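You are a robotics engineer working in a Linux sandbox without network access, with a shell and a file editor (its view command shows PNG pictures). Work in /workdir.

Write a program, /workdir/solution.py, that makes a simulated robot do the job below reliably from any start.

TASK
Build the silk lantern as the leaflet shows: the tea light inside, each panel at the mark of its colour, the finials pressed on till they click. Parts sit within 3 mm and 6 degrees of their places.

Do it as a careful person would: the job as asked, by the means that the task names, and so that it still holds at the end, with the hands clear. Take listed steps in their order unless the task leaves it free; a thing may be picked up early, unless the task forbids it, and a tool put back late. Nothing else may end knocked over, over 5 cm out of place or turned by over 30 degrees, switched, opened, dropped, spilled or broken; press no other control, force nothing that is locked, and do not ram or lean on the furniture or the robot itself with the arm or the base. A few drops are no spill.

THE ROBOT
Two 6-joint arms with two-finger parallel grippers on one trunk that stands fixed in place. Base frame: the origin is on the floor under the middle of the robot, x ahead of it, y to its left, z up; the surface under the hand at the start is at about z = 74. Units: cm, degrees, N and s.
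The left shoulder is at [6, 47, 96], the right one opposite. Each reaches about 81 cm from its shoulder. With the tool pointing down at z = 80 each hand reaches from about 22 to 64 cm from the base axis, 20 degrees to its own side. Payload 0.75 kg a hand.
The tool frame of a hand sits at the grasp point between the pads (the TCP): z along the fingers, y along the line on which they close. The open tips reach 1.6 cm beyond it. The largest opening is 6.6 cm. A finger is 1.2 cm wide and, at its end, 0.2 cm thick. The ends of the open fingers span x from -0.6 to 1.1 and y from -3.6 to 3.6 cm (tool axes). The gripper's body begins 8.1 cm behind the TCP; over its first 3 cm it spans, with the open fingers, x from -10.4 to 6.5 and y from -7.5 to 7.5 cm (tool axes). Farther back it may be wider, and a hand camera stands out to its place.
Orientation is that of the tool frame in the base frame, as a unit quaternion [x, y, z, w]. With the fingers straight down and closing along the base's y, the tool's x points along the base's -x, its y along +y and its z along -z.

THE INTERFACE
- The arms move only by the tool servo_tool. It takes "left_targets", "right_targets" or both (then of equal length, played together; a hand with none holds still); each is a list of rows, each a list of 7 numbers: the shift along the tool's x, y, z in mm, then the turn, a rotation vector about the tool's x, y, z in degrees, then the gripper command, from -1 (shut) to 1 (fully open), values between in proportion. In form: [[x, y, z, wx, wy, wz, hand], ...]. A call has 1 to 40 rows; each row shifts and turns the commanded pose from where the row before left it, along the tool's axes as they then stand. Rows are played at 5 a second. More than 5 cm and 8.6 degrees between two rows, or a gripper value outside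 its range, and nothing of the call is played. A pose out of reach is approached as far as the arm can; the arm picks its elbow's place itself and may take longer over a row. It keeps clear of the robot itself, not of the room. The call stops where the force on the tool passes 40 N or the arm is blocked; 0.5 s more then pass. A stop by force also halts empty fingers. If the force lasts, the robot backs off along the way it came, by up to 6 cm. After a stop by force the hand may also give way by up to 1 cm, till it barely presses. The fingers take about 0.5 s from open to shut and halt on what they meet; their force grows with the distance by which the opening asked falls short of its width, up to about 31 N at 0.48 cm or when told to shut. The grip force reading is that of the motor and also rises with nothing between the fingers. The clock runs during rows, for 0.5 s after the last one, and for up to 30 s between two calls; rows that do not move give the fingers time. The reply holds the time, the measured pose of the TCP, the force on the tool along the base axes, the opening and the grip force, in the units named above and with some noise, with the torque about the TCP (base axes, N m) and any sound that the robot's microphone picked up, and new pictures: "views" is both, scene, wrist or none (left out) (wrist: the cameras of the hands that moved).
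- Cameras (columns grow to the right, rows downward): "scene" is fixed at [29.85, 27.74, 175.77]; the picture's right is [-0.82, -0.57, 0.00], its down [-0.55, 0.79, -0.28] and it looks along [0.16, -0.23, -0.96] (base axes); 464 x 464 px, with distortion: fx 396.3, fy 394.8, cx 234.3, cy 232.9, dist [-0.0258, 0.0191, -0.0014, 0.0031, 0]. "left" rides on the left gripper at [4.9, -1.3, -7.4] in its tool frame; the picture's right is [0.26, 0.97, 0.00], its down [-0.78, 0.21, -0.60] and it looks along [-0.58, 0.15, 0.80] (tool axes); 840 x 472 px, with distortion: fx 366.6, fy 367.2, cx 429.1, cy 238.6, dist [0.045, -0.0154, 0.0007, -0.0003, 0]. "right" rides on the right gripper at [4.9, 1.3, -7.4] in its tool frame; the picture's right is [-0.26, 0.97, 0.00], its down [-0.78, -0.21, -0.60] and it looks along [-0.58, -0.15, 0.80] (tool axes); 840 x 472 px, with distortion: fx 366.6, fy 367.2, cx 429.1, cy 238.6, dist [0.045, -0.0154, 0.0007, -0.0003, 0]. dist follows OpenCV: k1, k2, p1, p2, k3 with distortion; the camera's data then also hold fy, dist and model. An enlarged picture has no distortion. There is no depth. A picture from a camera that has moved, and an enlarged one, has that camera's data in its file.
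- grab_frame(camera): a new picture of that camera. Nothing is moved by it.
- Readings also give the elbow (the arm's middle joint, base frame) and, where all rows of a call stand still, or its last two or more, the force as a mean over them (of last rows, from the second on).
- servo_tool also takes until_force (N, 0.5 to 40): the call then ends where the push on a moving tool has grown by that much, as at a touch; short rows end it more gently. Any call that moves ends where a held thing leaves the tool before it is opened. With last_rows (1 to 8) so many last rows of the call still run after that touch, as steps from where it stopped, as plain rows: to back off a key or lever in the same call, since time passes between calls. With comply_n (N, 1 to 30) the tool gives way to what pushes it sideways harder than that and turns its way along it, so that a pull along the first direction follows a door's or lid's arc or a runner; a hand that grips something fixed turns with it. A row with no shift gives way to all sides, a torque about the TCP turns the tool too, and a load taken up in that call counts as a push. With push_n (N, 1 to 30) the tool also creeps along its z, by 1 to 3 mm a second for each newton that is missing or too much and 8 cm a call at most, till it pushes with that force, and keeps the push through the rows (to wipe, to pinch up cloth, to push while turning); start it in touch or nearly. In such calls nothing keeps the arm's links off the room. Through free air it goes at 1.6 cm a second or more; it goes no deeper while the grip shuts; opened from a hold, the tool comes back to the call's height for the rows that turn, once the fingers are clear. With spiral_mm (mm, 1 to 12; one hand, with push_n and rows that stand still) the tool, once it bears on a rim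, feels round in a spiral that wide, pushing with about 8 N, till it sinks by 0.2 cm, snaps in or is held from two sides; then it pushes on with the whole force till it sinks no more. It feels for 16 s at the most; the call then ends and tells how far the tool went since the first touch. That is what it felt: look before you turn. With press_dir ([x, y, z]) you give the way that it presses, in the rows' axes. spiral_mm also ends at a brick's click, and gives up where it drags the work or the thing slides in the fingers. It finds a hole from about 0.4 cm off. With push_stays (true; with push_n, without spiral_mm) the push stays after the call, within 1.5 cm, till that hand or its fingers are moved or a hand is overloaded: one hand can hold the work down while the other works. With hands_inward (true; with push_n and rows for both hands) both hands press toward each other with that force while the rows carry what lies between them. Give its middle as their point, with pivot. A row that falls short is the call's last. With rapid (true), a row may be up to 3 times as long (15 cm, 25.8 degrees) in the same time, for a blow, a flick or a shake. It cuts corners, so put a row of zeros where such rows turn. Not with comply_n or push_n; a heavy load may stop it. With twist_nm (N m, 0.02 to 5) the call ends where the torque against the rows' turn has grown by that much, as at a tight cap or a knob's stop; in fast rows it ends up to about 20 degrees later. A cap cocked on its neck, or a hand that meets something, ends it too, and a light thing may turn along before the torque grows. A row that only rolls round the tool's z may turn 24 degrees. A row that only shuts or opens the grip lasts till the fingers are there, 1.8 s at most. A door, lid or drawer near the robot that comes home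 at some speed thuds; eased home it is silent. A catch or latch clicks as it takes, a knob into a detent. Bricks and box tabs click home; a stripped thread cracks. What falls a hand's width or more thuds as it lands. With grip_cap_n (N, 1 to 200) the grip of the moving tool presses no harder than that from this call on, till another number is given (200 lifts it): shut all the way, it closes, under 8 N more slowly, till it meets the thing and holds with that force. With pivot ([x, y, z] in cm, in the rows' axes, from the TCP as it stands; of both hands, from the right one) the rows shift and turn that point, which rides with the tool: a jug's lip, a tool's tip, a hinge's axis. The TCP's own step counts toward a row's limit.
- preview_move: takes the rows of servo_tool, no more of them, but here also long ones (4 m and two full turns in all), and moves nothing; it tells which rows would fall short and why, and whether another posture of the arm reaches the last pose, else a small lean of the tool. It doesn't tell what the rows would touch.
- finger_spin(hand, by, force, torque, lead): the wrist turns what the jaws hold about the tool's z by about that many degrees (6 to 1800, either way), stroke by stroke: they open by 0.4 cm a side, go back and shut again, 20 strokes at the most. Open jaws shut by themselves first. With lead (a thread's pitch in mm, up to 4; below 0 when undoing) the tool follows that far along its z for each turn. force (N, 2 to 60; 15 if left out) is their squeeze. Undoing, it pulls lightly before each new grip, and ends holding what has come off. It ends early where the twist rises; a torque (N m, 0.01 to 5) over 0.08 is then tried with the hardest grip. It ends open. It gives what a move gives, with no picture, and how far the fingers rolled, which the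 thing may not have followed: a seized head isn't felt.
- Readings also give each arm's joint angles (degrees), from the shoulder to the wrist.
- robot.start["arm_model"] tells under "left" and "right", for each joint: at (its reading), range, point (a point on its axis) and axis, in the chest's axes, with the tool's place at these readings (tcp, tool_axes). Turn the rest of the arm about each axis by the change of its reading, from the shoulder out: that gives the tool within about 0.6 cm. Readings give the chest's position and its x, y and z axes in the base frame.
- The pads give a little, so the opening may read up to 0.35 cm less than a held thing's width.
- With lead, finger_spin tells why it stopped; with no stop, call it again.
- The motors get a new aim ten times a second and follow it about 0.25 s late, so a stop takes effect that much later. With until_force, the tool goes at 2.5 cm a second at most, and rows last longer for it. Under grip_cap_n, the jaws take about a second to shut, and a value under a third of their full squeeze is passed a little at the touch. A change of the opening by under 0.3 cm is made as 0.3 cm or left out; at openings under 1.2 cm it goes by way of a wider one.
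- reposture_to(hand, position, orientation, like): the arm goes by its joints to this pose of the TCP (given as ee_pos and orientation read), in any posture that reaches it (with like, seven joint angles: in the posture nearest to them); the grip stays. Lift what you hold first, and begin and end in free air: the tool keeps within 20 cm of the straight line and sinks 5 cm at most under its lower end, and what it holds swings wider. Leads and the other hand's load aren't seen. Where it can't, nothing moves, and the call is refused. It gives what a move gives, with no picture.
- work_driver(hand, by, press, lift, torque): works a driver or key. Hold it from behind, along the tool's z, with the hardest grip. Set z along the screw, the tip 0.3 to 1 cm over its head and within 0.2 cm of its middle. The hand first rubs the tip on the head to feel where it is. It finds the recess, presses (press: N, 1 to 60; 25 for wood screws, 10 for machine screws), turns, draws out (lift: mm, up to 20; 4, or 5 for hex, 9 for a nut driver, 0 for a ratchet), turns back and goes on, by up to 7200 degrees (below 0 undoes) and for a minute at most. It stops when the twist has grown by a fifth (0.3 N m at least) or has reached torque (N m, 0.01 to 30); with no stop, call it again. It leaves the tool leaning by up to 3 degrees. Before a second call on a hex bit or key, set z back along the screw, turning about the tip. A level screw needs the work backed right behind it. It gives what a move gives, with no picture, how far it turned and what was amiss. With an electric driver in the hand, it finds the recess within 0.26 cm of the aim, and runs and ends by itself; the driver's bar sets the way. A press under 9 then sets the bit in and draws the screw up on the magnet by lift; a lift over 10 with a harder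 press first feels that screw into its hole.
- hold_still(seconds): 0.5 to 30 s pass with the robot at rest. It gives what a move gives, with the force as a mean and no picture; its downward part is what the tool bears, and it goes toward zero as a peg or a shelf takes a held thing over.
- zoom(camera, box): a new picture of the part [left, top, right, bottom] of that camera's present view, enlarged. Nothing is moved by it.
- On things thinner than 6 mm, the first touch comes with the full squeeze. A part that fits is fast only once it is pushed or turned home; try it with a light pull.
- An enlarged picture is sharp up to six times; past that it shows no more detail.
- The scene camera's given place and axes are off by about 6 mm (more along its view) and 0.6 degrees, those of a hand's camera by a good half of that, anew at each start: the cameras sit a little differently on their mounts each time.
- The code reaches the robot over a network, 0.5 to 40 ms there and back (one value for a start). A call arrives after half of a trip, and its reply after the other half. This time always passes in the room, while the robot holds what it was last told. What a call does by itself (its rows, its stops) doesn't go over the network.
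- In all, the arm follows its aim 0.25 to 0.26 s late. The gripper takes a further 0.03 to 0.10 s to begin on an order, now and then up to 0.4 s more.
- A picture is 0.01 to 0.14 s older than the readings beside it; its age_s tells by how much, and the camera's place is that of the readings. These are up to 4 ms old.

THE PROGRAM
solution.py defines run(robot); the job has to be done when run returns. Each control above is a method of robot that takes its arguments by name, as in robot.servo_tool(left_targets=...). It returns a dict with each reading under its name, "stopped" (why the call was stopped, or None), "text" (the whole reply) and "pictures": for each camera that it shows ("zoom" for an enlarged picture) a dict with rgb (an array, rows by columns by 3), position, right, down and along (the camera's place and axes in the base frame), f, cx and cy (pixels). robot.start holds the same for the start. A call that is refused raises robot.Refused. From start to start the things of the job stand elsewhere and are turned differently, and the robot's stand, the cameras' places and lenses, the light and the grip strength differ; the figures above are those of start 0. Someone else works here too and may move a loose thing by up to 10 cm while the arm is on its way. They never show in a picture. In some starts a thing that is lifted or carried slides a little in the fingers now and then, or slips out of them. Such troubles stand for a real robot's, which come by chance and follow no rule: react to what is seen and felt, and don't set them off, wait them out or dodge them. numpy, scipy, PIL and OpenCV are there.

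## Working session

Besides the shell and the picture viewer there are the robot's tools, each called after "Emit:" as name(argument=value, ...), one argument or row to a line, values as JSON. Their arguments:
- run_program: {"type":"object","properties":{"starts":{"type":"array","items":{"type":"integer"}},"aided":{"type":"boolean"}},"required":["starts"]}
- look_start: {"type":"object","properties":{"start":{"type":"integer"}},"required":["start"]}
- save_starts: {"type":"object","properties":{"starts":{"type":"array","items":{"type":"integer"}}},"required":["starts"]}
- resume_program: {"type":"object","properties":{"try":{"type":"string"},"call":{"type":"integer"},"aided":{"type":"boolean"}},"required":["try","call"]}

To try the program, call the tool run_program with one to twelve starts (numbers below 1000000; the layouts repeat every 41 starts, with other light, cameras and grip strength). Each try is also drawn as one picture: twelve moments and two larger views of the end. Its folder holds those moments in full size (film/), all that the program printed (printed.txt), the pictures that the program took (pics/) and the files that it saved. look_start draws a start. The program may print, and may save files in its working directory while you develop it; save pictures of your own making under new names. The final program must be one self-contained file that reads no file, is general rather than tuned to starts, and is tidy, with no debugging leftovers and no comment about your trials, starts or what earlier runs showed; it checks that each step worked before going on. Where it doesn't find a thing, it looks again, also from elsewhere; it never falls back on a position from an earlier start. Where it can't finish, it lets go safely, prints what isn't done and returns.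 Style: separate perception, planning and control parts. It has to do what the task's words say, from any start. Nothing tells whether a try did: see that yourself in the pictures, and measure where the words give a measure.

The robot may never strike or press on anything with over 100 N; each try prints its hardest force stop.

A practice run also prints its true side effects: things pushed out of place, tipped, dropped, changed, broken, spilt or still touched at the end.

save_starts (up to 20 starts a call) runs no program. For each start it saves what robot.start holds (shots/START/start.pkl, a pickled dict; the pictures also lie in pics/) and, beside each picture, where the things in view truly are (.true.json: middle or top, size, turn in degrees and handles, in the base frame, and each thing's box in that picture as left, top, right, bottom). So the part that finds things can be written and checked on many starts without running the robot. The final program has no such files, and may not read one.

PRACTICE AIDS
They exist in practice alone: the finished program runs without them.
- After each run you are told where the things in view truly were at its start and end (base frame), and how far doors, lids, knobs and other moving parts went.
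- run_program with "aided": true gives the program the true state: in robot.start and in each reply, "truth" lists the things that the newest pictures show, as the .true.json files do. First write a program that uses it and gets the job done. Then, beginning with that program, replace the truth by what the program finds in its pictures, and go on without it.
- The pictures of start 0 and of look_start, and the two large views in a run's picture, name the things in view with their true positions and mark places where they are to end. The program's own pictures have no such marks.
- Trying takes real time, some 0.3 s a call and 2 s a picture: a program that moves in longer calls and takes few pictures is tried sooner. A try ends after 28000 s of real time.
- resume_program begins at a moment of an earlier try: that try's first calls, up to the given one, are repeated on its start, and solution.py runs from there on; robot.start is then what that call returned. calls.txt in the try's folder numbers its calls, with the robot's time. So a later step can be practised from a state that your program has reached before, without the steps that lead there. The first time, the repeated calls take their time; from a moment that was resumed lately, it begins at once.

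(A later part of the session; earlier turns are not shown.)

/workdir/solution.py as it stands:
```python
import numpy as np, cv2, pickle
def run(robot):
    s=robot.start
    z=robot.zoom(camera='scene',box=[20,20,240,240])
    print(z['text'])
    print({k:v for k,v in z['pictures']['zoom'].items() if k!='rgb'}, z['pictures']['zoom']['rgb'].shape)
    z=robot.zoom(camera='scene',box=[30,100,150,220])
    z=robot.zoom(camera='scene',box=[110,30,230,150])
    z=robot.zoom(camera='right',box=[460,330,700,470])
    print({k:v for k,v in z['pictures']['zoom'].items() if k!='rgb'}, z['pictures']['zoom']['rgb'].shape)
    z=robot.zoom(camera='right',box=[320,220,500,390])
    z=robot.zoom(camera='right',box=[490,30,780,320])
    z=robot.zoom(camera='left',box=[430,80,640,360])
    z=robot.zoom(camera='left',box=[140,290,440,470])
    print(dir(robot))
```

View /workdir/tmp/a.png

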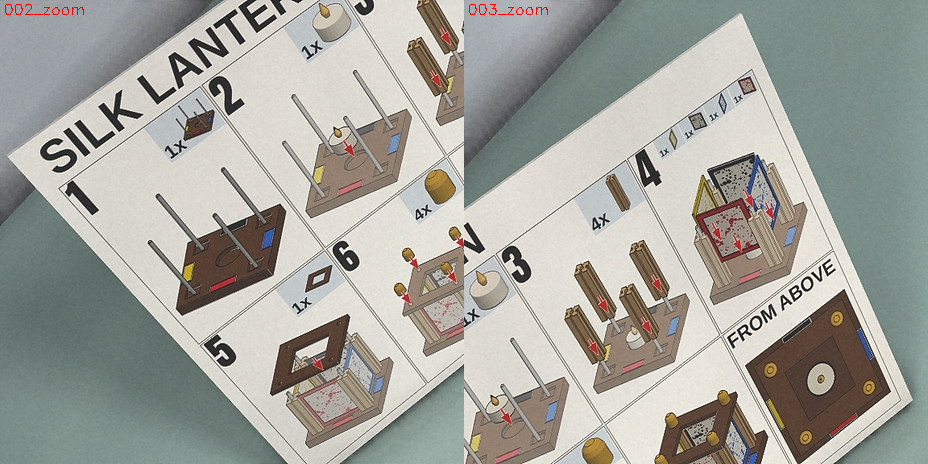

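View /workdir/tmp/b.png

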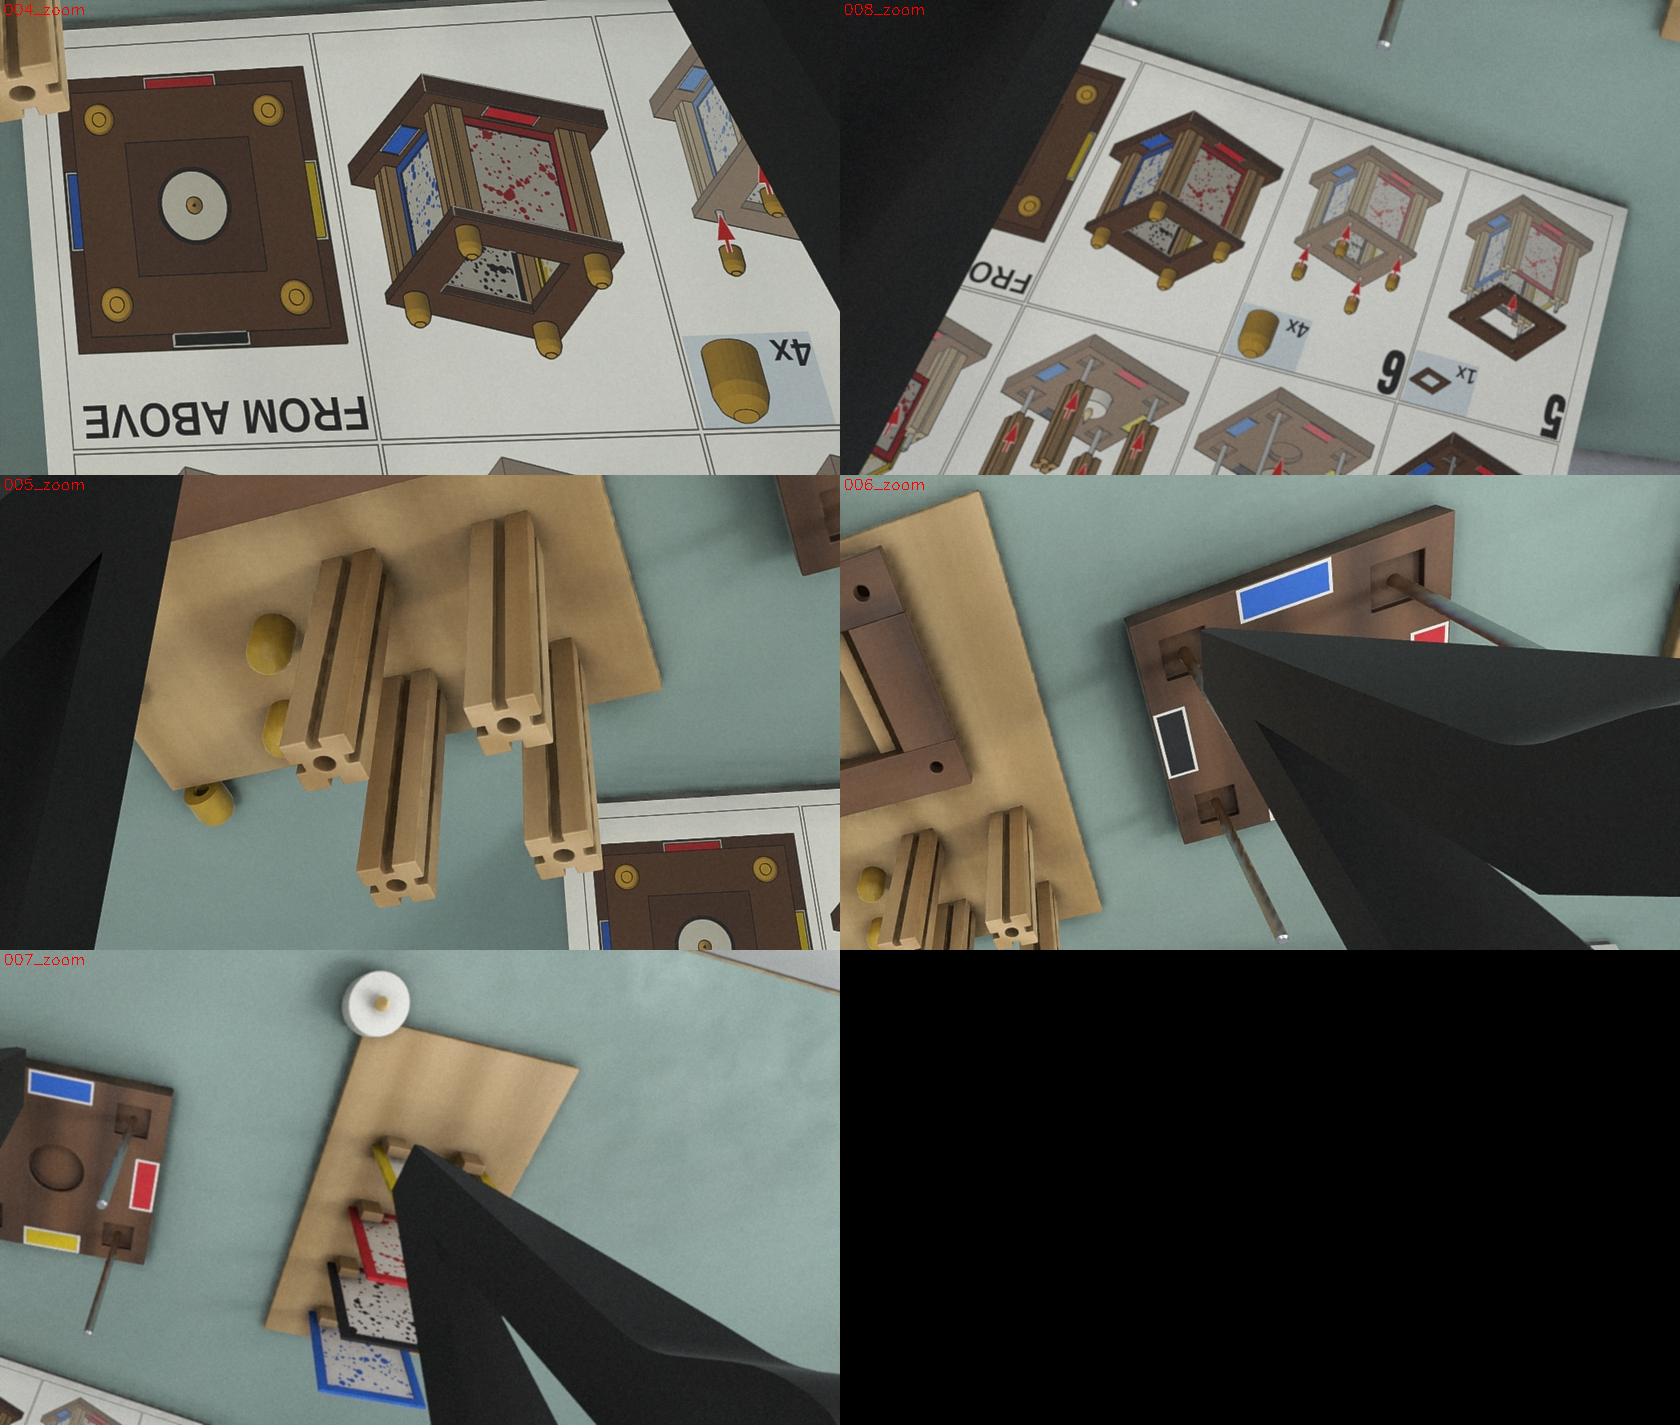

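```bash
cd /workdir; mkdir -p dev; cat > dev/xlib.py <<'E'
import numpy as np, cv2, pickle, time, os
from scipy.spatial.transform import Rotation as Rot
def rv(w): return Rot.from_rotvec(np.asarray(w,float)).as_matrix()
def lg(R): return Rot.from_matrix(R).as_rotvec()
def Rz(a): return rv([0,0,np.radians(a)])
def Ry(a): return rv([0,np.radians(a),0])
def Rx(a): return rv([np.radians(a),0,0])
DOWN=np.diag([-1.,1,-1])
def toolR(heading,tilt,flip=False):
    R=Rz(heading)@Ry(-tilt)@DOWN
    return R@Rz(180) if flip else R
class Rec:
    def __init__(s,robot):
        s.r=robot; s.log=[]; s.last=robot.start; s.keep('start',{},robot.start)
        s.cmd={h:s.pose(h) for h in ('left','right')}
        s.g={'left':1.,'right':1.}
    def keep(s,name,kw,rep):
        d={k:v for k,v in rep.items() if k!='pictures'}
        d['pictures']={c:{**{k:v for k,v in p.items() if k!='rgb'},'png':cv2.imencode('.png',p['rgb'][:,:,::-1])[1]} for c,p in rep.get('pictures',{}).items()}
        s.log.append((name,kw,d))
    def call(s,name,**kw):
        t=time.time()
        rep=getattr(s.r,name)(**kw)
        rep['real']=time.time()-t
        s.keep(name,kw,rep)
        if 'left_ee_pos' in rep or 'right_ee_pos' in rep: s.last={**s.last,**rep}
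        return rep
    def pose(s,h): return np.array(s.last[h+'_ee_pos'],float),Rot.from_quat(s.last[h+'_orientation']).as_matrix()
    def rows(s,h,p,R,g=None,step=3.,astep=7.):
        p0,R0=s.cmd[h]; p=np.array(p,float)
        w=lg(R0.T@R); n=max(1,int(np.ceil(max(np.linalg.norm(p-p0)/step,np.degrees(np.linalg.norm(w))/astep))))
        if g is not None: s.g[h]=g
        out=[]
        for i in range(n):
            Ri=R0@rv(w*i/n)
            out.append([*(Ri.T@(p-p0)/n*10),*np.degrees(w/n),s.g[h]])
        s.cmd[h]=(p,R)
        return [[float(x) for x in r] for r in out]
    def go(s,h,p,R,g=None,step=3.,astep=7.,hold=0,**kw):
        rows=s.rows(h,p,R,g,step,astep)+[[0,0,0,0,0,0,s.g[h]]]*hold
        while rows:
            rep=s.call('servo_tool',**{h+'_targets':rows[:40]},**kw); rows=rows[40:]
        return rep
    def show(s,h,tag=''):
        p,R=s.pose(h); pc,Rc=s.cmd[h]
        print(tag,'t=%.1f'%s.last['t'],'p',np.round(p,2),'err mm',np.round((p-pc)*10,1),'deg',np.round(np.degrees(lg(R@Rc.T)),2),'F',s.last[h+'_wrist_force'],'q',s.last[h+'_joint angles'],'gap',s.last[h+'_finger_gap'],s.last.get('stopped') or '', 'real %.1f'%s.last.get('real',0))
    def save(s,name='log.pkl'): pickle.dump(s.log,open(name,'wb'))
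E
cat > tmp/exp1.py <<'E'
def run(robot):
    print(os.getcwd(), os.path.exists('/workdir/dev/xlib.py'))
    r=Rec(robot); h='right'
    for i in range(3):
        rep=r.go(h,*r.cmd[h]); r.show(h,'zero')
    print(rep['text']); print(rep.keys())
    R=toolR(0,0)
    P=np.array([40,-10,98.])
    r.go(h,P,R); r.show(h,'move')
    for i in range(2):
        r.go(h,P,R,hold=2); r.show(h,'zero')
    for ax in range(3):
        for sg in [1]*6+[-1]*12+[1]*6:
            P=P.copy(); P[ax]+=0.1*sg
            r.go(h,P,R); r.show(h,f'ax{ax}{sg:+d}')
    for k in range(4):
        for d in ([3,0,0],[0,3,0],[0,0,3]):
            r.go(h,P+np.array(d)*(-1)**k,R); r.show(h,'away')
            r.go(h,P,R); r.show(h,'back')
    rep=r.call('preview_move',right_targets=[[-200,100,0,0,0,0,1]])
    print(rep['text'])
    r.save()
E
cat dev/xlib.py tmp/exp1.py > solution.py
```

```text
(no output)
```

Emit:
run_program(
  starts=[0],
)

```text
start 0: the program ran to its end; ended at 76 s after 103 calls; force stops 0; side effects: none; picture: runs/005_start0/film.png
truly, at the start (base frame, cm): lantern base middle [47.6, -0.8, 80.3], turned -178.0 degrees; grooved post middle [50.7, -18.0, 79.5], turned -92.0 degrees; grooved post middle [57.2, -18.2, 79.5], turned -92.0 degrees; grooved post middle [50.5, -24.0, 79.5], turned -92.0 degrees; grooved post middle [57.0, -24.2, 79.5], turned -92.0 degrees; battery tea light middle [30.7, 17.6, 76.4], turned 99.0 degrees; red silk panel middle [45.8, 25.4, 79.3], turned -89.0 degrees; blue silk panel middle [56.8, 25.6, 79.3], turned -89.0 degrees; black silk panel middle [51.3, 25.5, 79.3], turned -89.0 degrees; yellow silk panel middle [40.3, 25.3, 79.3], turned -89.0 degrees; lantern top frame middle [39.1, -25.1, 76.4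], turned -92.0 degrees; gold finial middle [52.0, -28.4, 75.8], turned 79.0 degrees; gold finial middle [56.6, -29.9, 75.8], turned 88.0 degrees; gold finial middle [52.6, -35.8, 75.8], turned -164.0 degrees; gold finial middle [60.7, -35.8, 74.9], turned -90.0 degrees; post board middle [45.9, -25.3, 75.2], turned -92.0 degrees
truly, at the end (base frame, cm): lantern base middle [47.6, -0.8, 80.3], turned -178.0 degrees; grooved post middle [50.7, -18.0, 79.5], turned -92.0 degrees; grooved post middle [57.2, -18.2, 79.5], turned -92.0 degrees; grooved post middle [50.5, -24.0, 79.5], turned -92.0 degrees; grooved post middle [57.0, -24.2, 79.5], turned -92.0 degrees; battery tea light middle [30.7, 17.6, 76.4], turned 99.0 degrees; red silk panel middle [45.8, 25.4, 79.3], turned -89.0 degrees; blue silk panel middle [56.8, 25.6, 79.3], turned -89.0 degrees; black silk panel middle [51.3, 25.5, 79.3], turned -89.0 degrees; yellow silk panel middle [40.3, 25.3, 79.3], turned -89.0 degrees; lantern top frame middle [39.1, -25.1, 76.4], turned -92.0 degrees; gold finial middle [52.6, -35.8, 75.8], turned -164.0 degrees; gold finial middle [60.7, -35.8, 74.9], turned -90.0 degrees; post board middle [45.9, -25.3, 75.2], turned -92.0 degrees; panel board middle [45.9, 25.4, 75.3], turned -89.0 degrees; lantern leaflet middle [80.3, -2.4, 87.3], turned -103.0 degrees
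.1, 47.2] gap 6.6  real 0.5
away t=66.7 p [ 39.92 -10.04  96.1 ] err mm [-0.8 -0.4 11. ] deg [ 0.46 -0.57  0.23] F [0.8, 1.1, 3.6] q [47.5, 29.7, 0.0, 66.1, -0.1, 83.4, 47.2] gap 6.6  real 0.4
back t=67.4 p [ 39.81 -10.19  97.78] err mm [-1.9 -1.9 -2.2] deg [-0.11  0.    0.23] F [-4.4, -5.0, -4.1] q [47.5, 29.7, 0.0, 62.8, -0.1, 87.6, 47.3] gap 6.6  real 0.4
away t=68.2 p [ 42.76 -10.2   98.69] err mm [-2.4 -2.   6.9] deg [ 0.34 -0.46  0.11] F [-8.0, -8.5, -2.6] q [45.1, 34.4, 0.0, 53.2, -0.1, 91.9, 44.9] gap 6.6  real 0.8
back t=68.9 p [ 40.19 -10.06  96.72] err mm [  1.9  -0.6 -12.8] deg [-1.26  1.03  0.23] F [8.0, 7.9, 1.2] q [47.3, 32.0, 0.0, 61.1, -0.1, 88.6, 47.0] gap 6.6  real 0.5
away t=69.6 p [39.87 -7.28 98.53] err mm [-1.3 -2.8  5.3] deg [ 0.46 -0.34  0.23] F [-6.4, -7.8, -2.7] q [49.6, 34.9, 0.0, 52.6, -0.1, 92.0, 49.3] gap 6.6  real 0.4
back t=70.4 p [39.87 -9.76 96.72] err mm [ -1.3   2.4 -12.8] deg [-1.26  1.03  0.11] F [7.9, 7.7, 0.8] q [47.8, 32.0, 0.0, 61.1, -0.1, 88.6, 47.6] gap 6.6  real 0.4
away t=71.1 p [39.86 -9.9  99.3 ] err mm [ -1.4   1.  -17. ] deg [-1.26  1.15  0.23] F [0.7, 1.1, -3.2] q [47.7, 31.7, 0.0, 56.6, -0.1, 93.4, 47.4] gap 6.6  real 0.5
back t=71.8 p [39.92 -9.78 97.15] err mm [-0.8  2.2 -8.5] deg [-1.15  0.8   0.23] F [6.3, 8.8, 3.0] q [47.7, 31.7, 0.0, 60.6, -0.1, 89.0, 47.4] gap 6.6  real 0.4
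away t=72.6 p [37.13 -9.8  96.95] err mm [  1.3   2.  -10.5] deg [-1.26  0.92  0.11] F [6.7, 8.7, 1.4] q [50.1, 27.6, 0.0, 67.9, -0.1, 86.0, 49.9] gap 6.6  real 0.4
back t=73.3 p [39.65 -9.83 98.58] err mm [-3.5  1.7  5.8] deg [ 0.34 -0.46  0.11] F [-7.0, -6.3, -2.7] q [47.9, 29.4, 0.0, 61.8, -0.1, 88.2, 47.7] gap 6.6  real 0.7
away t=74.0 p [ 39.93 -12.61  96.8 ] err mm [ -0.7   3.9 -12. ] deg [-1.26  1.03  0.11] F [8.5, 7.6, 1.0] q [45.4, 27.2, 0.0, 68.9, -0.1, 85.5, 45.2] gap 6.6  real 0.4
back t=74.8 p [ 39.99 -10.2   98.5 ] err mm [-0.1 -2.   5. ] deg [ 0.46 -0.46  0.23] F [-6.9, -7.4, -3.1] q [47.3, 29.4, 0.0, 62.0, -0.1, 88.0, 47.1] gap 6.6  real 0.4
away t=75.5 p [40.06 -9.96 96.08] err mm [ 0.6  0.4 10.8] deg [ 0.46 -0.57  0.23] F [0.2, 0.3, 1.7] q [47.5, 30.1, 0.0, 65.5, -0.1, 83.7, 47.2] gap 6.6  real 0.5
back t=76.2 p [ 40.   -10.01  97.84] err mm [ 0.  -0.1 -1.6] deg [ 0.   -0.23  0.23] F [-5.3, -5.5, -2.6] q [47.4, 30.1, 0.0, 62.1, -0.1, 87.6, 47.2] gap 6.6  real 0.4
right hand would fall short: row 1 (row 1: the arm is stretched; short by 16.1 cm and 0.0 degrees; no clear posture reaches the last pose from here)
```

```bash
cd /workdir; ls runs runs/005_start0; cut -c1-175 runs/005_start0/printed.txt | head -110
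```

```text
runs:
004_start0
005_start0

runs/005_start0:
calls.txt
film
film.png
log.pkl
pics
printed.txt
solution.py
/workdir/runs/005_start0 True
zero t=0.8 p [ 33.22 -12.17  98.77] err mm [-0.2  0.1  0. ] deg [ 0.11 -0.   -0.  ] F [-2.1, -1.4, -0.6] q [52.0, 17.5, 0.0, 80.3, 0.1, 82.8, 51.9] gap 6.6  real 0.5
zero t=1.5 p [ 33.23 -12.17  98.78] err mm [-0.1  0.1  0.1] deg [ 0.11 -0.   -0.  ] F [-2.1, -1.9, -1.4] q [51.9, 17.5, 0.0, 80.3, 0.1, 82.8, 51.9] gap 6.6  real 0.5
zero t=2.3 p [ 33.23 -12.17  98.78] err mm [-0.1  0.1  0.1] deg [ 0.11 -0.   -0.  ] F [-0.8, -0.5, -2.5] q [51.9, 17.5, 0.0, 80.3, 0.1, 82.9, 51.9] gap 6.6  real 0.5
t: 2.3
left_ee_pos: [27.86, 8.2, 107.22]
left_orientation: [0.001, 1.0, 0.005, -0.003]
left_wrist_force: [2.1, -3.4, 2.9]
left_mean force: [2.54, -4.07, 3.2]
left_torque: [0.14, 0.12, -0.02]
left_finger_gap: 6.6
left_grasp_force: 0.0
left_joint angles: [60.6, 18.4, 0.0, 62.7, 0.0, 99.5, 60.5]
left_elbow: [13.39, 33.81, 122.6]
right_ee_pos: [33.23, -12.17, 98.78]
right_orientation: [0.0, 1.0, -0.003, -0.004]
right_wrist_force: [-0.8, -0.5, -2.5]
right_mean force: [-1.2, -1.55, -0.95]
right_torque: [0.13, -0.12, 0.01]
right_finger_gap: 6.6
right_grasp_force: 0.0
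right_joint angles: [51.9, 17.5, 0.0, 80.3, 0.1, 82.9, 51.9]
right_elbow: [15.11, -35.4, 122.81]
right joints allow a turn about the tool's z of: [120.0, -220.0]
chest position: [0.01, -0.01, 96.01]
chest axes: [[1.0, 0.0, 0.0], [0.0, 1.0, 0.0], [0.0, 0.0, 1.0]]
dict_keys(['stopped', 'text', 't', 'left_ee_pos', 'left_orientation', 'left_wrist_force', 'left_mean force', 'left_torque', 'left_finger_gap', 'left_grasp_force', 'left_joint 
move t=3.5 p [39.63 -9.86 98.4 ] err mm [-3.7  1.4  4. ] deg [ 0.34 -0.34  0.23] F [-6.1, -6.8, -3.2] q [47.8, 29.4, 0.0, 62.2, 0.0, 87.9, 47.6] gap 6.6  real 0.8
zero t=4.6 p [39.74 -9.84 98.43] err mm [-2.6  1.6  4.3] deg [ 0.34 -0.34  0.23] F [-5.7, -5.5, -2.2] q [47.8, 29.6, 0.0, 61.8, 0.0, 88.0, 47.6] gap 6.6  real 0.7
zero t=5.8 p [39.75 -9.84 98.43] err mm [-2.5  1.6  4.3] deg [ 0.34 -0.34  0.23] F [-5.2, -5.0, -1.9] q [47.8, 29.6, 0.0, 61.8, 0.0, 88.0, 47.6] gap 6.6  real 0.6
ax0+1 t=6.5 p [39.76 -9.83 98.44] err mm [-3.4  1.7  4.4] deg [ 0.34 -0.34  0.23] F [-5.8, -5.6, -1.7] q [47.8, 29.7, 0.0, 61.7, 0.0, 88.0, 47.6] gap 6.6  real 0.8
ax0+1 t=7.2 p [39.88 -9.84 98.38] err mm [-3.2  1.6  3.8] deg [ 0.34 -0.34  0.23] F [-7.3, -7.0, -2.1] q [47.7, 29.9, 0.0, 61.4, 0.0, 88.2, 47.4] gap 6.6  real 0.4
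ax0+1 t=8.0 p [39.97 -9.81 98.36] err mm [-3.3  1.9  3.6] deg [ 0.34 -0.34  0.23] F [-7.3, -6.2, -2.4] q [47.6, 30.1, 0.0, 61.2, 0.0, 88.2, 47.4] gap 6.6  real 0.5
ax0+1 t=8.7 p [40.1  -9.82 98.4 ] err mm [-3.   1.8  4. ] deg [ 0.34 -0.34  0.23] F [-5.0, -5.9, -1.2] q [47.5, 30.2, 0.0, 60.9, 0.0, 88.4, 47.2] gap 6.6  real 0.5
ax0+1 t=9.4 p [40.22 -9.84 98.41] err mm [-2.8  1.6  4.1] deg [ 0.34 -0.34  0.23] F [-7.6, -7.5, -2.7] q [47.4, 30.4, 0.0, 60.6, 0.0, 88.5, 47.1] gap 6.6  real 0.4
ax0+1 t=10.2 p [40.4  -9.91 98.47] err mm [-2.   0.9  4.7] deg [ 0.34 -0.34  0.23] F [-7.3, -7.0, -2.9] q [47.2, 30.6, 0.0, 60.1, 0.0, 88.7, 47.0] gap 6.6  real 0.4
ax0-1 t=10.9 p [40.42 -9.92 98.48] err mm [-0.8  0.8  4.8] deg [ 0.34 -0.34  0.11] F [-6.0, -7.7, -2.2] q [47.1, 30.6, 0.0, 60.1, 0.0, 88.8, 47.0] gap 6.6  real 0.4
ax0-1 t=11.6 p [40.42 -9.91 98.48] err mm [0.2 0.9 4.8] deg [ 0.34 -0.34  0.11] F [1.3, 0.9, 1.0] q [47.1, 30.6, 0.0, 60.0, 0.0, 88.8, 47.0] gap 6.6  real 0.7
ax0-1 t=12.4 p [40.41 -9.92 98.46] err mm [1.1 0.8 4.6] deg [ 0.34 -0.34  0.11] F [2.1, 1.0, 1.8] q [47.2, 30.6, 0.0, 60.1, 0.0, 88.8, 47.0] gap 6.6  real 0.5
ax0-1 t=13.1 p [ 40.32 -10.01  98.23] err mm [ 1.2 -0.1  2.3] deg [ 0.11 -0.23  0.11] F [3.4, 2.3, 2.7] q [47.2, 30.6, 0.0, 60.5, 0.0, 88.7, 47.0] gap 6.6  real 0.4
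ax0-1 t=13.8 p [ 40.2  -10.08  97.98] err mm [ 1.  -0.8 -0.2] deg [-0.11  0.11  0.11] F [5.2, 3.8, 3.0] q [47.2, 30.6, 0.0, 61.0, 0.0, 88.6, 47.0] gap 6.6  real 0.5
ax0-1 t=14.6 p [ 40.12 -10.05  97.78] err mm [ 1.2 -0.5 -2.2] deg [-0.23  0.11  0.23] F [3.9, 3.0, 3.8] q [47.3, 30.6, 0.0, 61.3, 0.0, 88.3, 47.1] gap 6.6  real 0.4
ax0-1 t=15.3 p [40.03 -9.99 97.76] err mm [ 1.3  0.1 -2.4] deg [-0.23  0.23  0.23] F [5.4, 4.3, 2.9] q [47.4, 30.6, 0.0, 61.4, 0.0, 88.3, 47.2] gap 6.6  real 0.4
ax0-1 t=16.0 p [39.92 -9.92 97.73] err mm [ 1.2  0.8 -2.7] deg [-0.34  0.23  0.23] F [4.1, 3.5, 3.0] q [47.6, 30.6, 0.0, 61.5, 0.0, 88.3, 47.3] gap 6.6  real 0.4
ax0-1 t=16.8 p [39.89 -9.94 97.69] err mm [ 1.9  0.6 -3.1] deg [-0.34  0.23  0.23] F [3.8, 5.6, 1.6] q [47.6, 30.6, 0.0, 61.6, 0.0, 88.3, 47.3] gap 6.6  real 0.7
ax0-1 t=17.5 p [39.73 -9.96 97.43] err mm [ 1.3  0.4 -5.7] deg [-0.57  0.46  0.23] F [5.1, 5.3, 2.9] q [47.7, 30.6, 0.0, 62.1, 0.0, 88.1, 47.5] gap 6.6  real 0.5
ax0-1 t=18.2 p [ 39.58 -10.06  97.04] err mm [ 0.8 -0.6 -9.6] deg [-0.92  0.8   0.23] F [5.8, 6.2, 2.1] q [47.7, 30.6, 0.0, 62.8, 0.0, 87.8, 47.5] gap 6.6  real 0.4
ax0-1 t=19.0 p [ 39.5  -10.05  96.94] err mm [  1.   -0.5 -10.6] deg [-0.92  0.8   0.23] F [6.8, 7.2, 1.0] q [47.8, 30.6, 0.0, 63.1, 0.0, 87.7, 47.6] gap 6.6  real 0.3
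ax0+1 t=19.7 p [ 39.49 -10.05  96.95] err mm [ -0.1  -0.5 -10.5] deg [-0.92  0.8   0.23] F [1.5, 0.6, -0.6] q [47.8, 30.5, 0.0, 63.1, 0.0, 87.6, 47.6] gap 6.6  real 0.3
ax0+1 t=20.4 p [ 39.5  -10.04  96.97] err mm [ -1.   -0.4 -10.3] deg [-0.92  0.8   0.23] F [0.5, 1.6, -0.9] q [47.8, 30.5, 0.0, 63.1, 0.0, 87.6, 47.6] gap 6.6  real 0.3
ax0+1 t=21.2 p [39.54 -9.98 97.04] err mm [-1.6  0.2 -9.6] deg [-0.8   0.69  0.23] F [-3.0, -2.4, -3.2] q [47.8, 30.5, 0.0, 62.9, 0.0, 87.6, 47.6] gap 6.6  real 0.3
ax0+1 t=21.9 p [39.53 -9.98 97.12] err mm [-2.7  0.2 -8.8] deg [-0.69  0.57  0.23] F [-2.4, -2.3, -2.9] q [47.8, 30.5, 0.0, 62.8, 0.0, 87.6, 47.6] gap 6.6  real 0.6
ax0+1 t=22.6 p [39.73 -9.91 97.46] err mm [-1.7  0.9 -5.4] deg [-0.34  0.34  0.23] F [-4.0, -4.3, -2.9] q [47.7, 30.5, 0.0, 62.2, 0.0, 87.9, 47.5] gap 6.6  real 0.4
ax0+1 t=23.4 p [39.79 -9.99 97.5 ] err mm [-2.1  0.1 -5. ] deg [-0.34  0.34  0.23] F [-3.7, -3.6, -2.8] q [47.6, 30.5, 0.0, 62.1, 0.0, 88.0, 47.4] gap 6.6  real 0.4
ax1+1 t=24.1 p [39.86 -9.92 97.73] err mm [-1.4 -0.2 -2.7] deg [-0.23  0.11  0.23] F [-3.8, -5.8, -3.5] q [47.6, 30.5, 0.0, 61.7, 0.0, 88.2, 47.4] gap 6.6  real 0.4
ax1+1 t=24.8 p [39.99 -9.81 98.02] err mm [-0.1 -0.1  0.2] deg [ 0.   -0.11  0.23] F [-5.1, -5.5, -3.3] q [47.6, 30.5, 0.0, 61.1, 0.0, 88.3, 47.4] gap 6.6  real 0.4
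ax1+1 t=25.6 p [40.   -9.76 98.12] err mm [ 0.  -0.6  1.2] deg [ 0.11 -0.23  0.23] F [-5.8, -6.3, -4.5] q [47.6, 30.5, 0.0, 60.9, 0.0, 88.4, 47.4] gap 6.6  real 0.4
ax1+1 t=26.3 p [40.03 -9.63 98.37] err mm [ 0.3 -0.3  3.7] deg [ 0.46 -0.46  0.23] F [-6.5, -7.7, -3.8] q [47.7, 30.5, 0.0, 60.4, 0.0, 88.6, 47.5] gap 6.6  real 0.4
ax1+1 t=27.0 p [40.04 -9.55 98.48] err mm [ 0.4 -0.5  4.8] deg [ 0.46 -0.57  0.23] F [-6.4, -7.8, -2.3] q [47.7, 30.6, 0.0, 60.1, 0.0, 88.7, 47.5] gap 6.6  real 0.6
ax1+1 t=27.8 p [40.05 -9.48 98.48] err mm [ 0.5 -0.8  4.8] deg [ 0.46 -0.57  0.23] F [-6.1, -7.8, -2.5] q [47.8, 30.8, 0.0, 59.8, 0.0, 88.9, 47.6] gap 6.6  real 0.4
ax1-1 t=28.5 p [40.05 -9.47 98.48] err mm [0.5 0.3 4.8] deg [ 0.46 -0.57  0.23] F [-3.9, -3.7, -0.4] q [47.8, 30.8, 0.0, 59.8, 0.0, 88.9, 47.6] gap 6.6  real 0.4
ax1-1 t=29.2 p [40.05 -9.47 98.47] err mm [0.5 1.3 4.7] deg [ 0.46 -0.57  0.23] F [1.3, 2.1, 2.7] q [47.8, 30.8, 0.0, 59.8, 0.0, 88.9, 47.6] gap 6.6  real 0.4
ax1-1 t=30.0 p [39.96 -9.58 98.17] err mm [-0.4  1.2  1.7] deg [ 0.11 -0.23  0.23] F [2.5, 1.7, 2.0] q [47.8, 30.8, 0.0, 60.3, 0.0, 88.7, 47.6] gap 6.6  real 0.3
ax1-1 t=30.7 p [39.89 -9.62 98.02] err mm [-1.1  1.8  0.2] deg [ 0.   -0.11  0.23] F [2.9, 4.3, 2.2] q [47.8, 30.8, 0.0, 60.6, 0.0, 88.6, 47.6] gap 6.6  real 0.3
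ax1-1 t=31.4 p [39.89 -9.62 98.01] err mm [-1.1  2.8  0.1] deg [ 0.   -0.11  0.23] F [1.0, 2.4, 0.3] q [47.8, 30.8, 0.0, 60.6, 0.0, 88.6, 47.6] gap 6.6  real 0.3
ax1-1 t=32.2 p [39.92 -9.69 97.92] err mm [-0.8  3.1 -0.8] deg [-0.11  0.    0.23] F [2.9, 4.4, 2.9] q [47.7, 30.8, 0.0, 60.8, 0.0, 88.6, 47.5] gap 6.6  real 0.6
ax1-1 t=32.9 p [39.96 -9.92 97.63] err mm [-0.4  1.8 -3.7] deg [-0.34  0.34  0.23] F [4.5, 4.5, 2.1] q [47.6, 30.8, 0.0, 61.3, 0.0, 88.4, 47.4] gap 6.6  real 0.4
ax1-1 t=33.6 p [39.99 -9.95 97.62] err mm [-0.1  2.5 -3.8] deg [-0.34  0.34  0.23] F [3.4, 5.3, 2.6] q [47.5, 30.8, 0.0, 61.4, 0.0, 88.4, 47.3] gap 6.6  real 0.3
ax1-1 t=34.4 p [ 40.04 -10.06  97.56] err mm [ 0.4  2.4 -4.4] deg [-0.46  0.34  0.23] F [5.6, 5.3, 1.9] q [47.4, 30.8, 0.0, 61.5, -0.1, 88.3, 47.1] gap 6.6  real 0.4
ax1-1 t=35.1 p [ 40.02 -10.12  97.42] err mm [ 0.2  2.8 -5.8] deg [-0.57  0.46  0.23] F [5.8, 7.2, 1.7] q [47.3, 30.8, 0.0, 61.8, -0.1, 88.2, 47.1] gap 6.6  real 0.4
ax1-1 t=35.8 p [ 39.94 -10.23  97.16] err mm [-0.6  2.7 -8.4] deg [-0.8   0.57  0.23] F [6.3, 6.6, 1.3] q [47.3, 30.8, 0.0, 62.3, -0.1, 88.0, 47.1] gap 6.6  real 0.4
ax1-1 t=36.6 p [ 39.97 -10.42  96.94] err mm [ -0.3   1.8 -10.6] deg [-1.15  0.92  0.11] F [7.8, 8.1, 0.9] q [47.1, 30.7, 0.0, 62.8, -0.1, 87.9, 47.0] gap 6.6  real 0.5
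ax1+1 t=37.3 p [ 39.97 -10.43  96.94] err mm [ -0.3   0.7 -10.6] deg [-1.03  0.92  0.11] F [6.6, 7.2, 1.0] q [47.1, 30.7, 0.0, 62.8, -0.1, 87.9, 47.0] gap 6.6  real 0.6
ax1+1 t=38.0 p [ 39.97 -10.43  96.95] err mm [ -0.3  -0.3 -10.5] deg [-1.03  0.8   0.11] F [2.1, 1.7, -0.8] q [47.1, 30.7, 0.0, 62.8, -0.1, 87.9, 47.0] gap 6.6  real 0.3
ax1+1 t=38.8 p [ 40.02 -10.37  97.09] err mm [ 0.2 -0.7 -9.1] deg [-0.92  0.69  0.11] F [-2.0, -2.0, -3.5] q [47.1, 30.7, 0.0, 62.6, -0.1, 87.9, 47.0] gap 6.6  real 0.3
ax1+1 t=39.5 p [ 40.03 -10.36  97.12] err mm [ 0.3 -1.6 -8.8] deg [-0.8   0.69  0.11] F [-0.2, -0.8, -2.8] q [47.1, 30.7, 0.0, 62.6, -0.1, 87.9, 47.0] gap 6.6  real 0.3
ax1+1 t=40.3 p [ 40.13 -10.25  97.34] err mm [ 1.3 -1.5 -6.6] deg [-0.57  0.46  0.11] F [-2.9, -2.4, -3.8] q [47.2, 30.7, 0.0, 62.1, -0.1, 87.9, 47.0] gap 6.6  real 0.5
ax1+1 t=41.1 p [ 40.14 -10.17  97.62] err mm [ 1.4 -1.7 -3.8] deg [-0.46  0.23  0.11] F [-2.6, -3.8, -1.8] q [47.2, 30.7, 0.0, 61.6, -0.1, 88.2, 47.0] gap 6.6  real 0.4
ax2+1 t=41.8 p [ 40.1  -10.14  97.66] err mm [ 1.  -1.4 -4.4] deg [-0.46  0.34  0.23] F [-4.1, -4.3, -2.9] q [47.3, 30.6, 0.0, 61.6, -0.1, 88.3, 47.1] gap 6.6  real 0.4
ax2+1 t=42.5 p [ 40.11 -10.05  97.79] err mm [ 1.1 -0.5 -4.1] deg [-0.23  0.23  0.23] F [-2.0, -2.8, -3.2] q [47.3, 30.6, 0.0, 61.3, -0.1, 88.5, 47.1] gap 6.6  real 0.6
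ax2+1 t=43.2 p [ 40.04 -10.05  97.88] err mm [ 0.4 -0.5 -4.2] deg [-0.34  0.23  0.23] F [-3.4, -3.4, -2.9] q [47.4, 30.6, 0.0, 61.1, -0.1, 88.7, 47.2] gap 6.6  real 0.4
ax2+1 t=44.0 p [ 40.02 -10.04  97.9 ] err mm [ 0.2 -0.4 -5. ] deg [-0.34  0.34  0.23] F [-3.0, -2.8, -2.3] q [47.4, 30.6, 0.0, 61.1, -0.1, 88.8, 47.2] gap 6.6  real 0.4
ax2+1 t=44.7 p [ 40.   -10.07  97.96] err mm [ 0.  -0.7 -5.4] deg [-0.46  0.34  0.23] F [-3.0, -4.5, -2.7] q [47.4, 30.6, 0.0, 61.0, -0.1, 89.0, 47.2] gap 6.6  real 0.4
ax2+1 t=45.5 p [ 40.   -10.06  97.98] err mm [ 0.  -0.6 -6.2] deg [-0.46  0.34  0.23] F [-1.8, -3.6, -3.9] q [47.4, 30.6, 0.0, 60.9, -0.1, 89.0, 47.2] gap 6.6  real 0.4
ax2-1 t=46.2 p [ 40.   -10.05  98.01] err mm [ 0.  -0.5 -4.9] deg [-0.34  0.34  0.23] F [-2.6, -2.4, -2.1] q [47.4, 30.6, 0.0, 60.9, -0.1, 89.0, 47.2] gap 6.6  real 0.4
ax2-1 t=46.9 p [ 39.99 -10.02  98.01] err mm [-0.1 -0.2 -3.9] deg [-0.34  0.34  0.23] F [1.8, 2.6, 1.3] q [47.4, 30.6, 0.0, 60.9, -0.1, 89.0, 47.2] gap 6.6  real 0.4
ax2-1 t=47.6 p [ 39.99 -10.02  98.01] err mm [-0.1 -0.2 -2.9] deg [-0.34  0.34  0.23] F [-0.5, -0.9, -0.5] q [47.4, 30.6, 0.0, 60.9, -0.1, 89.0, 47.2] gap 6.6  real 0.8
ax2-1 t=48.4 p [40.03 -9.97 97.96] err mm [ 0.3  0.3 -2.4] deg [-0.34  0.11  0.23] F [3.6, 5.1, 1.4] q [47.4, 30.6, 0.0, 61.0, -0.1, 88.8, 47.2] gap 6.6  real 0.5
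ax2-1 t=49.1 p [40.05 -9.95 97.95] err mm [ 0.5  0.5 -1.5] deg [-0.23  0.    0.23] F [3.9, 4.0, 2.3] q [47.4, 30.6, 0.0, 61.0, -0.1, 88.6, 47.2] gap 6.6  real 0.4
ax2-1 t=49.9 p [40.03 -9.99 97.77] err mm [ 0.3  0.1 -2.3] deg [-0.34  0.11  0.23] F [3.6, 4.8, 2.5] q [47.4, 30.6, 0.0, 61.3, -0.1, 88.4, 47.2] gap 6.6  real 0.5
ax2-1 t=50.6 p [40.02 -9.99 97.76] err mm [ 0.2  0.1 -1.4] deg [-0.34  0.11  0.23] F [1.8, 2.3, 0.3] q [47.4, 30.6, 0.0, 61.4, -0.1, 88.4, 47.2] gap 6.6  real 0.5
ax2-1 t=51.3 p [40.05 -9.96 97.73] err mm [ 0.5  0.4 -0.7] deg [-0.23  0.11  0.23] F [3.9, 4.0, 2.1] q [47.5, 30.6, 0.0, 61.4, -0.1, 88.2, 47.2] gap 6.6  real 0.5
ax2-1 t=52.0 p [40.04 -9.96 97.72] err mm [0.4 0.4 0.2] deg [-0.23  0.11  0.23] F [2.5, 3.0, 2.4] q [47.5, 30.6, 0.0, 61.5, -0.1, 88.2, 47.2] gap 6.6  real 0.5
ax2-1 t=52.8 p [40.05 -9.94 97.59] err mm [ 0.5  0.6 -0.1] deg [-0.23  0.    0.23] F [3.5, 3.8, 2.6] q [47.5, 30.6, 0.0, 61.7, -0.1, 87.8, 47.2] gap 6.6  real 0.8
ax2-1 t=53.5 p [40.   -9.98 97.35] err mm [ 0.   0.2 -1.5] deg [-0.34  0.11  0.23] F [4.2, 4.2, 1.6] q [47.5, 30.6, 0.0, 62.2, -0.1, 87.5, 47.2] gap 6.6  real 0.5
ax2-1 t=54.2 p [ 40.01 -10.01  97.27] err mm [ 0.1 -0.1 -1.3] deg [-0.34  0.11  0.23] F [2.1, 2.3, 1.0] q [47.5, 30.6, 0.0, 62.4, -0.1, 87.4, 47.2] gap 6.6  real 0.4
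ax2+1 t=55.0 p [ 40.   -10.02  97.27] err mm [ 0.  -0.2 -2.3] deg [-0.34  0.11  0.23] F [1.9, 1.3, 1.0] q [47.5, 30.6, 0.0, 62.4, -0.1, 87.4, 47.2] gap 6.6  real 0.4
ax2+1 t=55.7 p [ 40.   -10.02  97.27] err mm [ 0.  -0.2 -3.3] deg [-0.34  0.11  0.23] F [-0.5, -0.1, -1.9] q [47.5, 30.6, 0.0, 62.4, -0.1, 87.4, 47.2] gap 6.6  real 0.4
ax2+1 t=56.5 p [ 39.99 -10.03  97.28] err mm [-0.1 -0.3 -4.2] deg [-0.34  0.23  0.23] F [-1.7, -2.3, -2.9] q [47.5, 30.6, 0.0, 62.4, -0.1, 87.4, 47.2] gap 6.6  real 0.4
ax2+1 t=57.2 p [ 39.92 -10.06  97.3 ] err mm [-0.8 -0.6 -5. ] deg [-0.46  0.34  0.23] F [-3.0, -3.9, -2.4] q [47.5, 30.6, 0.0, 62.3, -0.1, 87.7, 47.2] gap 6.6  real 0.4
ax2+1 t=57.9 p [ 39.89 -10.02  97.32] err mm [-1.1 -0.2 -5.8] deg [-0.34  0.34  0.23] F [-1.9, -1.5, -1.8] q [47.5, 30.6, 0.0, 62.3, -0.1, 87.7, 47.3] gap 6.6  real 0.8
ax2+1 t=58.6 p [ 39.91 -10.01  97.52] err mm [-0.9 -0.1 -4.8] deg [-0.34  0.23  0.23] F [-3.2, -4.2, -2.9] q [47.5, 30.6, 0.0, 61.9, -0.1, 88.0, 47.3] gap 6.6  real 0.5
away t=59.4 p [42.72 -9.9  98.5 ] err mm [-2.8  1.   5. ] deg [ 0.34 -0.46  0.11] F [-7.8, -8.1, -2.7] q [45.3, 34.9, 0.0, 52.6, -0.1, 91.9, 45.2] gap 6.6  real 0.4
back t=60.1 p [40.23 -9.76 96.4 ] err mm [  2.3   2.4 -16. ] deg [-1.26  1.03  0.23] F [8.3, 8.4, 2.2] q [47.5, 32.7, 0.0, 60.5, -0.1, 88.5, 47.2] gap 6.6  real 0.4
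away t=60.9 p [39.85 -6.99 98.39] err mm [-1.5  0.1  3.9] deg [ 0.46 -0.34  0.23] F [-7.7, -8.8, -2.8] q [49.8, 35.5, 0.0, 51.8, -0.1, 92.2, 49.6] gap 6.6  real 0.5
back t=61.6 p [39.87 -9.53 96.74] err mm [ -1.3   4.7 -12.6] deg [-1.26  1.03  0.11] F [8.1, 9.1, 1.9] q [47.9, 32.5, 0.0, 60.2, -0.1, 89.0, 47.7] gap 6.6  real 0.4
away t=62.3 p [39.87 -9.75 99.32] err mm [ -1.3   2.5 -16.8] deg [-1.37  1.26  0.23] F [-0.1, 1.3, -3.0] q [47.8, 32.2, 0.0, 55.8, -0.1, 93.9, 47.5] gap 6.6  real 0.5
back t=63.0 p [39.91 -9.65 97.18] err mm [-0.9  3.5 -8.2] deg [-1.15  0.92  0.23] F [7.5, 8.9, 1.2] q [47.8, 32.1, 0.0, 60.0, -0.1, 89.4, 47.5] gap 6.6  real 0.7
away t=63.8 p [37.13 -9.81 97.16] err mm [ 1.3  1.9 -8.4] deg [-1.15  0.92  0.11] F [6.2, 8.3, 1.2] q [50.1, 27.5, 0.0, 67.7, -0.1, 86.3, 49.9] gap 6.6  real 0.5
back t=64.5 p [ 39.59 -10.07  98.73] err mm [-4.1 -0.7  7.3] deg [ 0.23 -0.46  0.11] F [-5.8, -7.6, -2.7] q [47.8, 28.9, 0.0, 62.4, -0.1, 88.1, 47.6] gap 6.6  real 0.4
```

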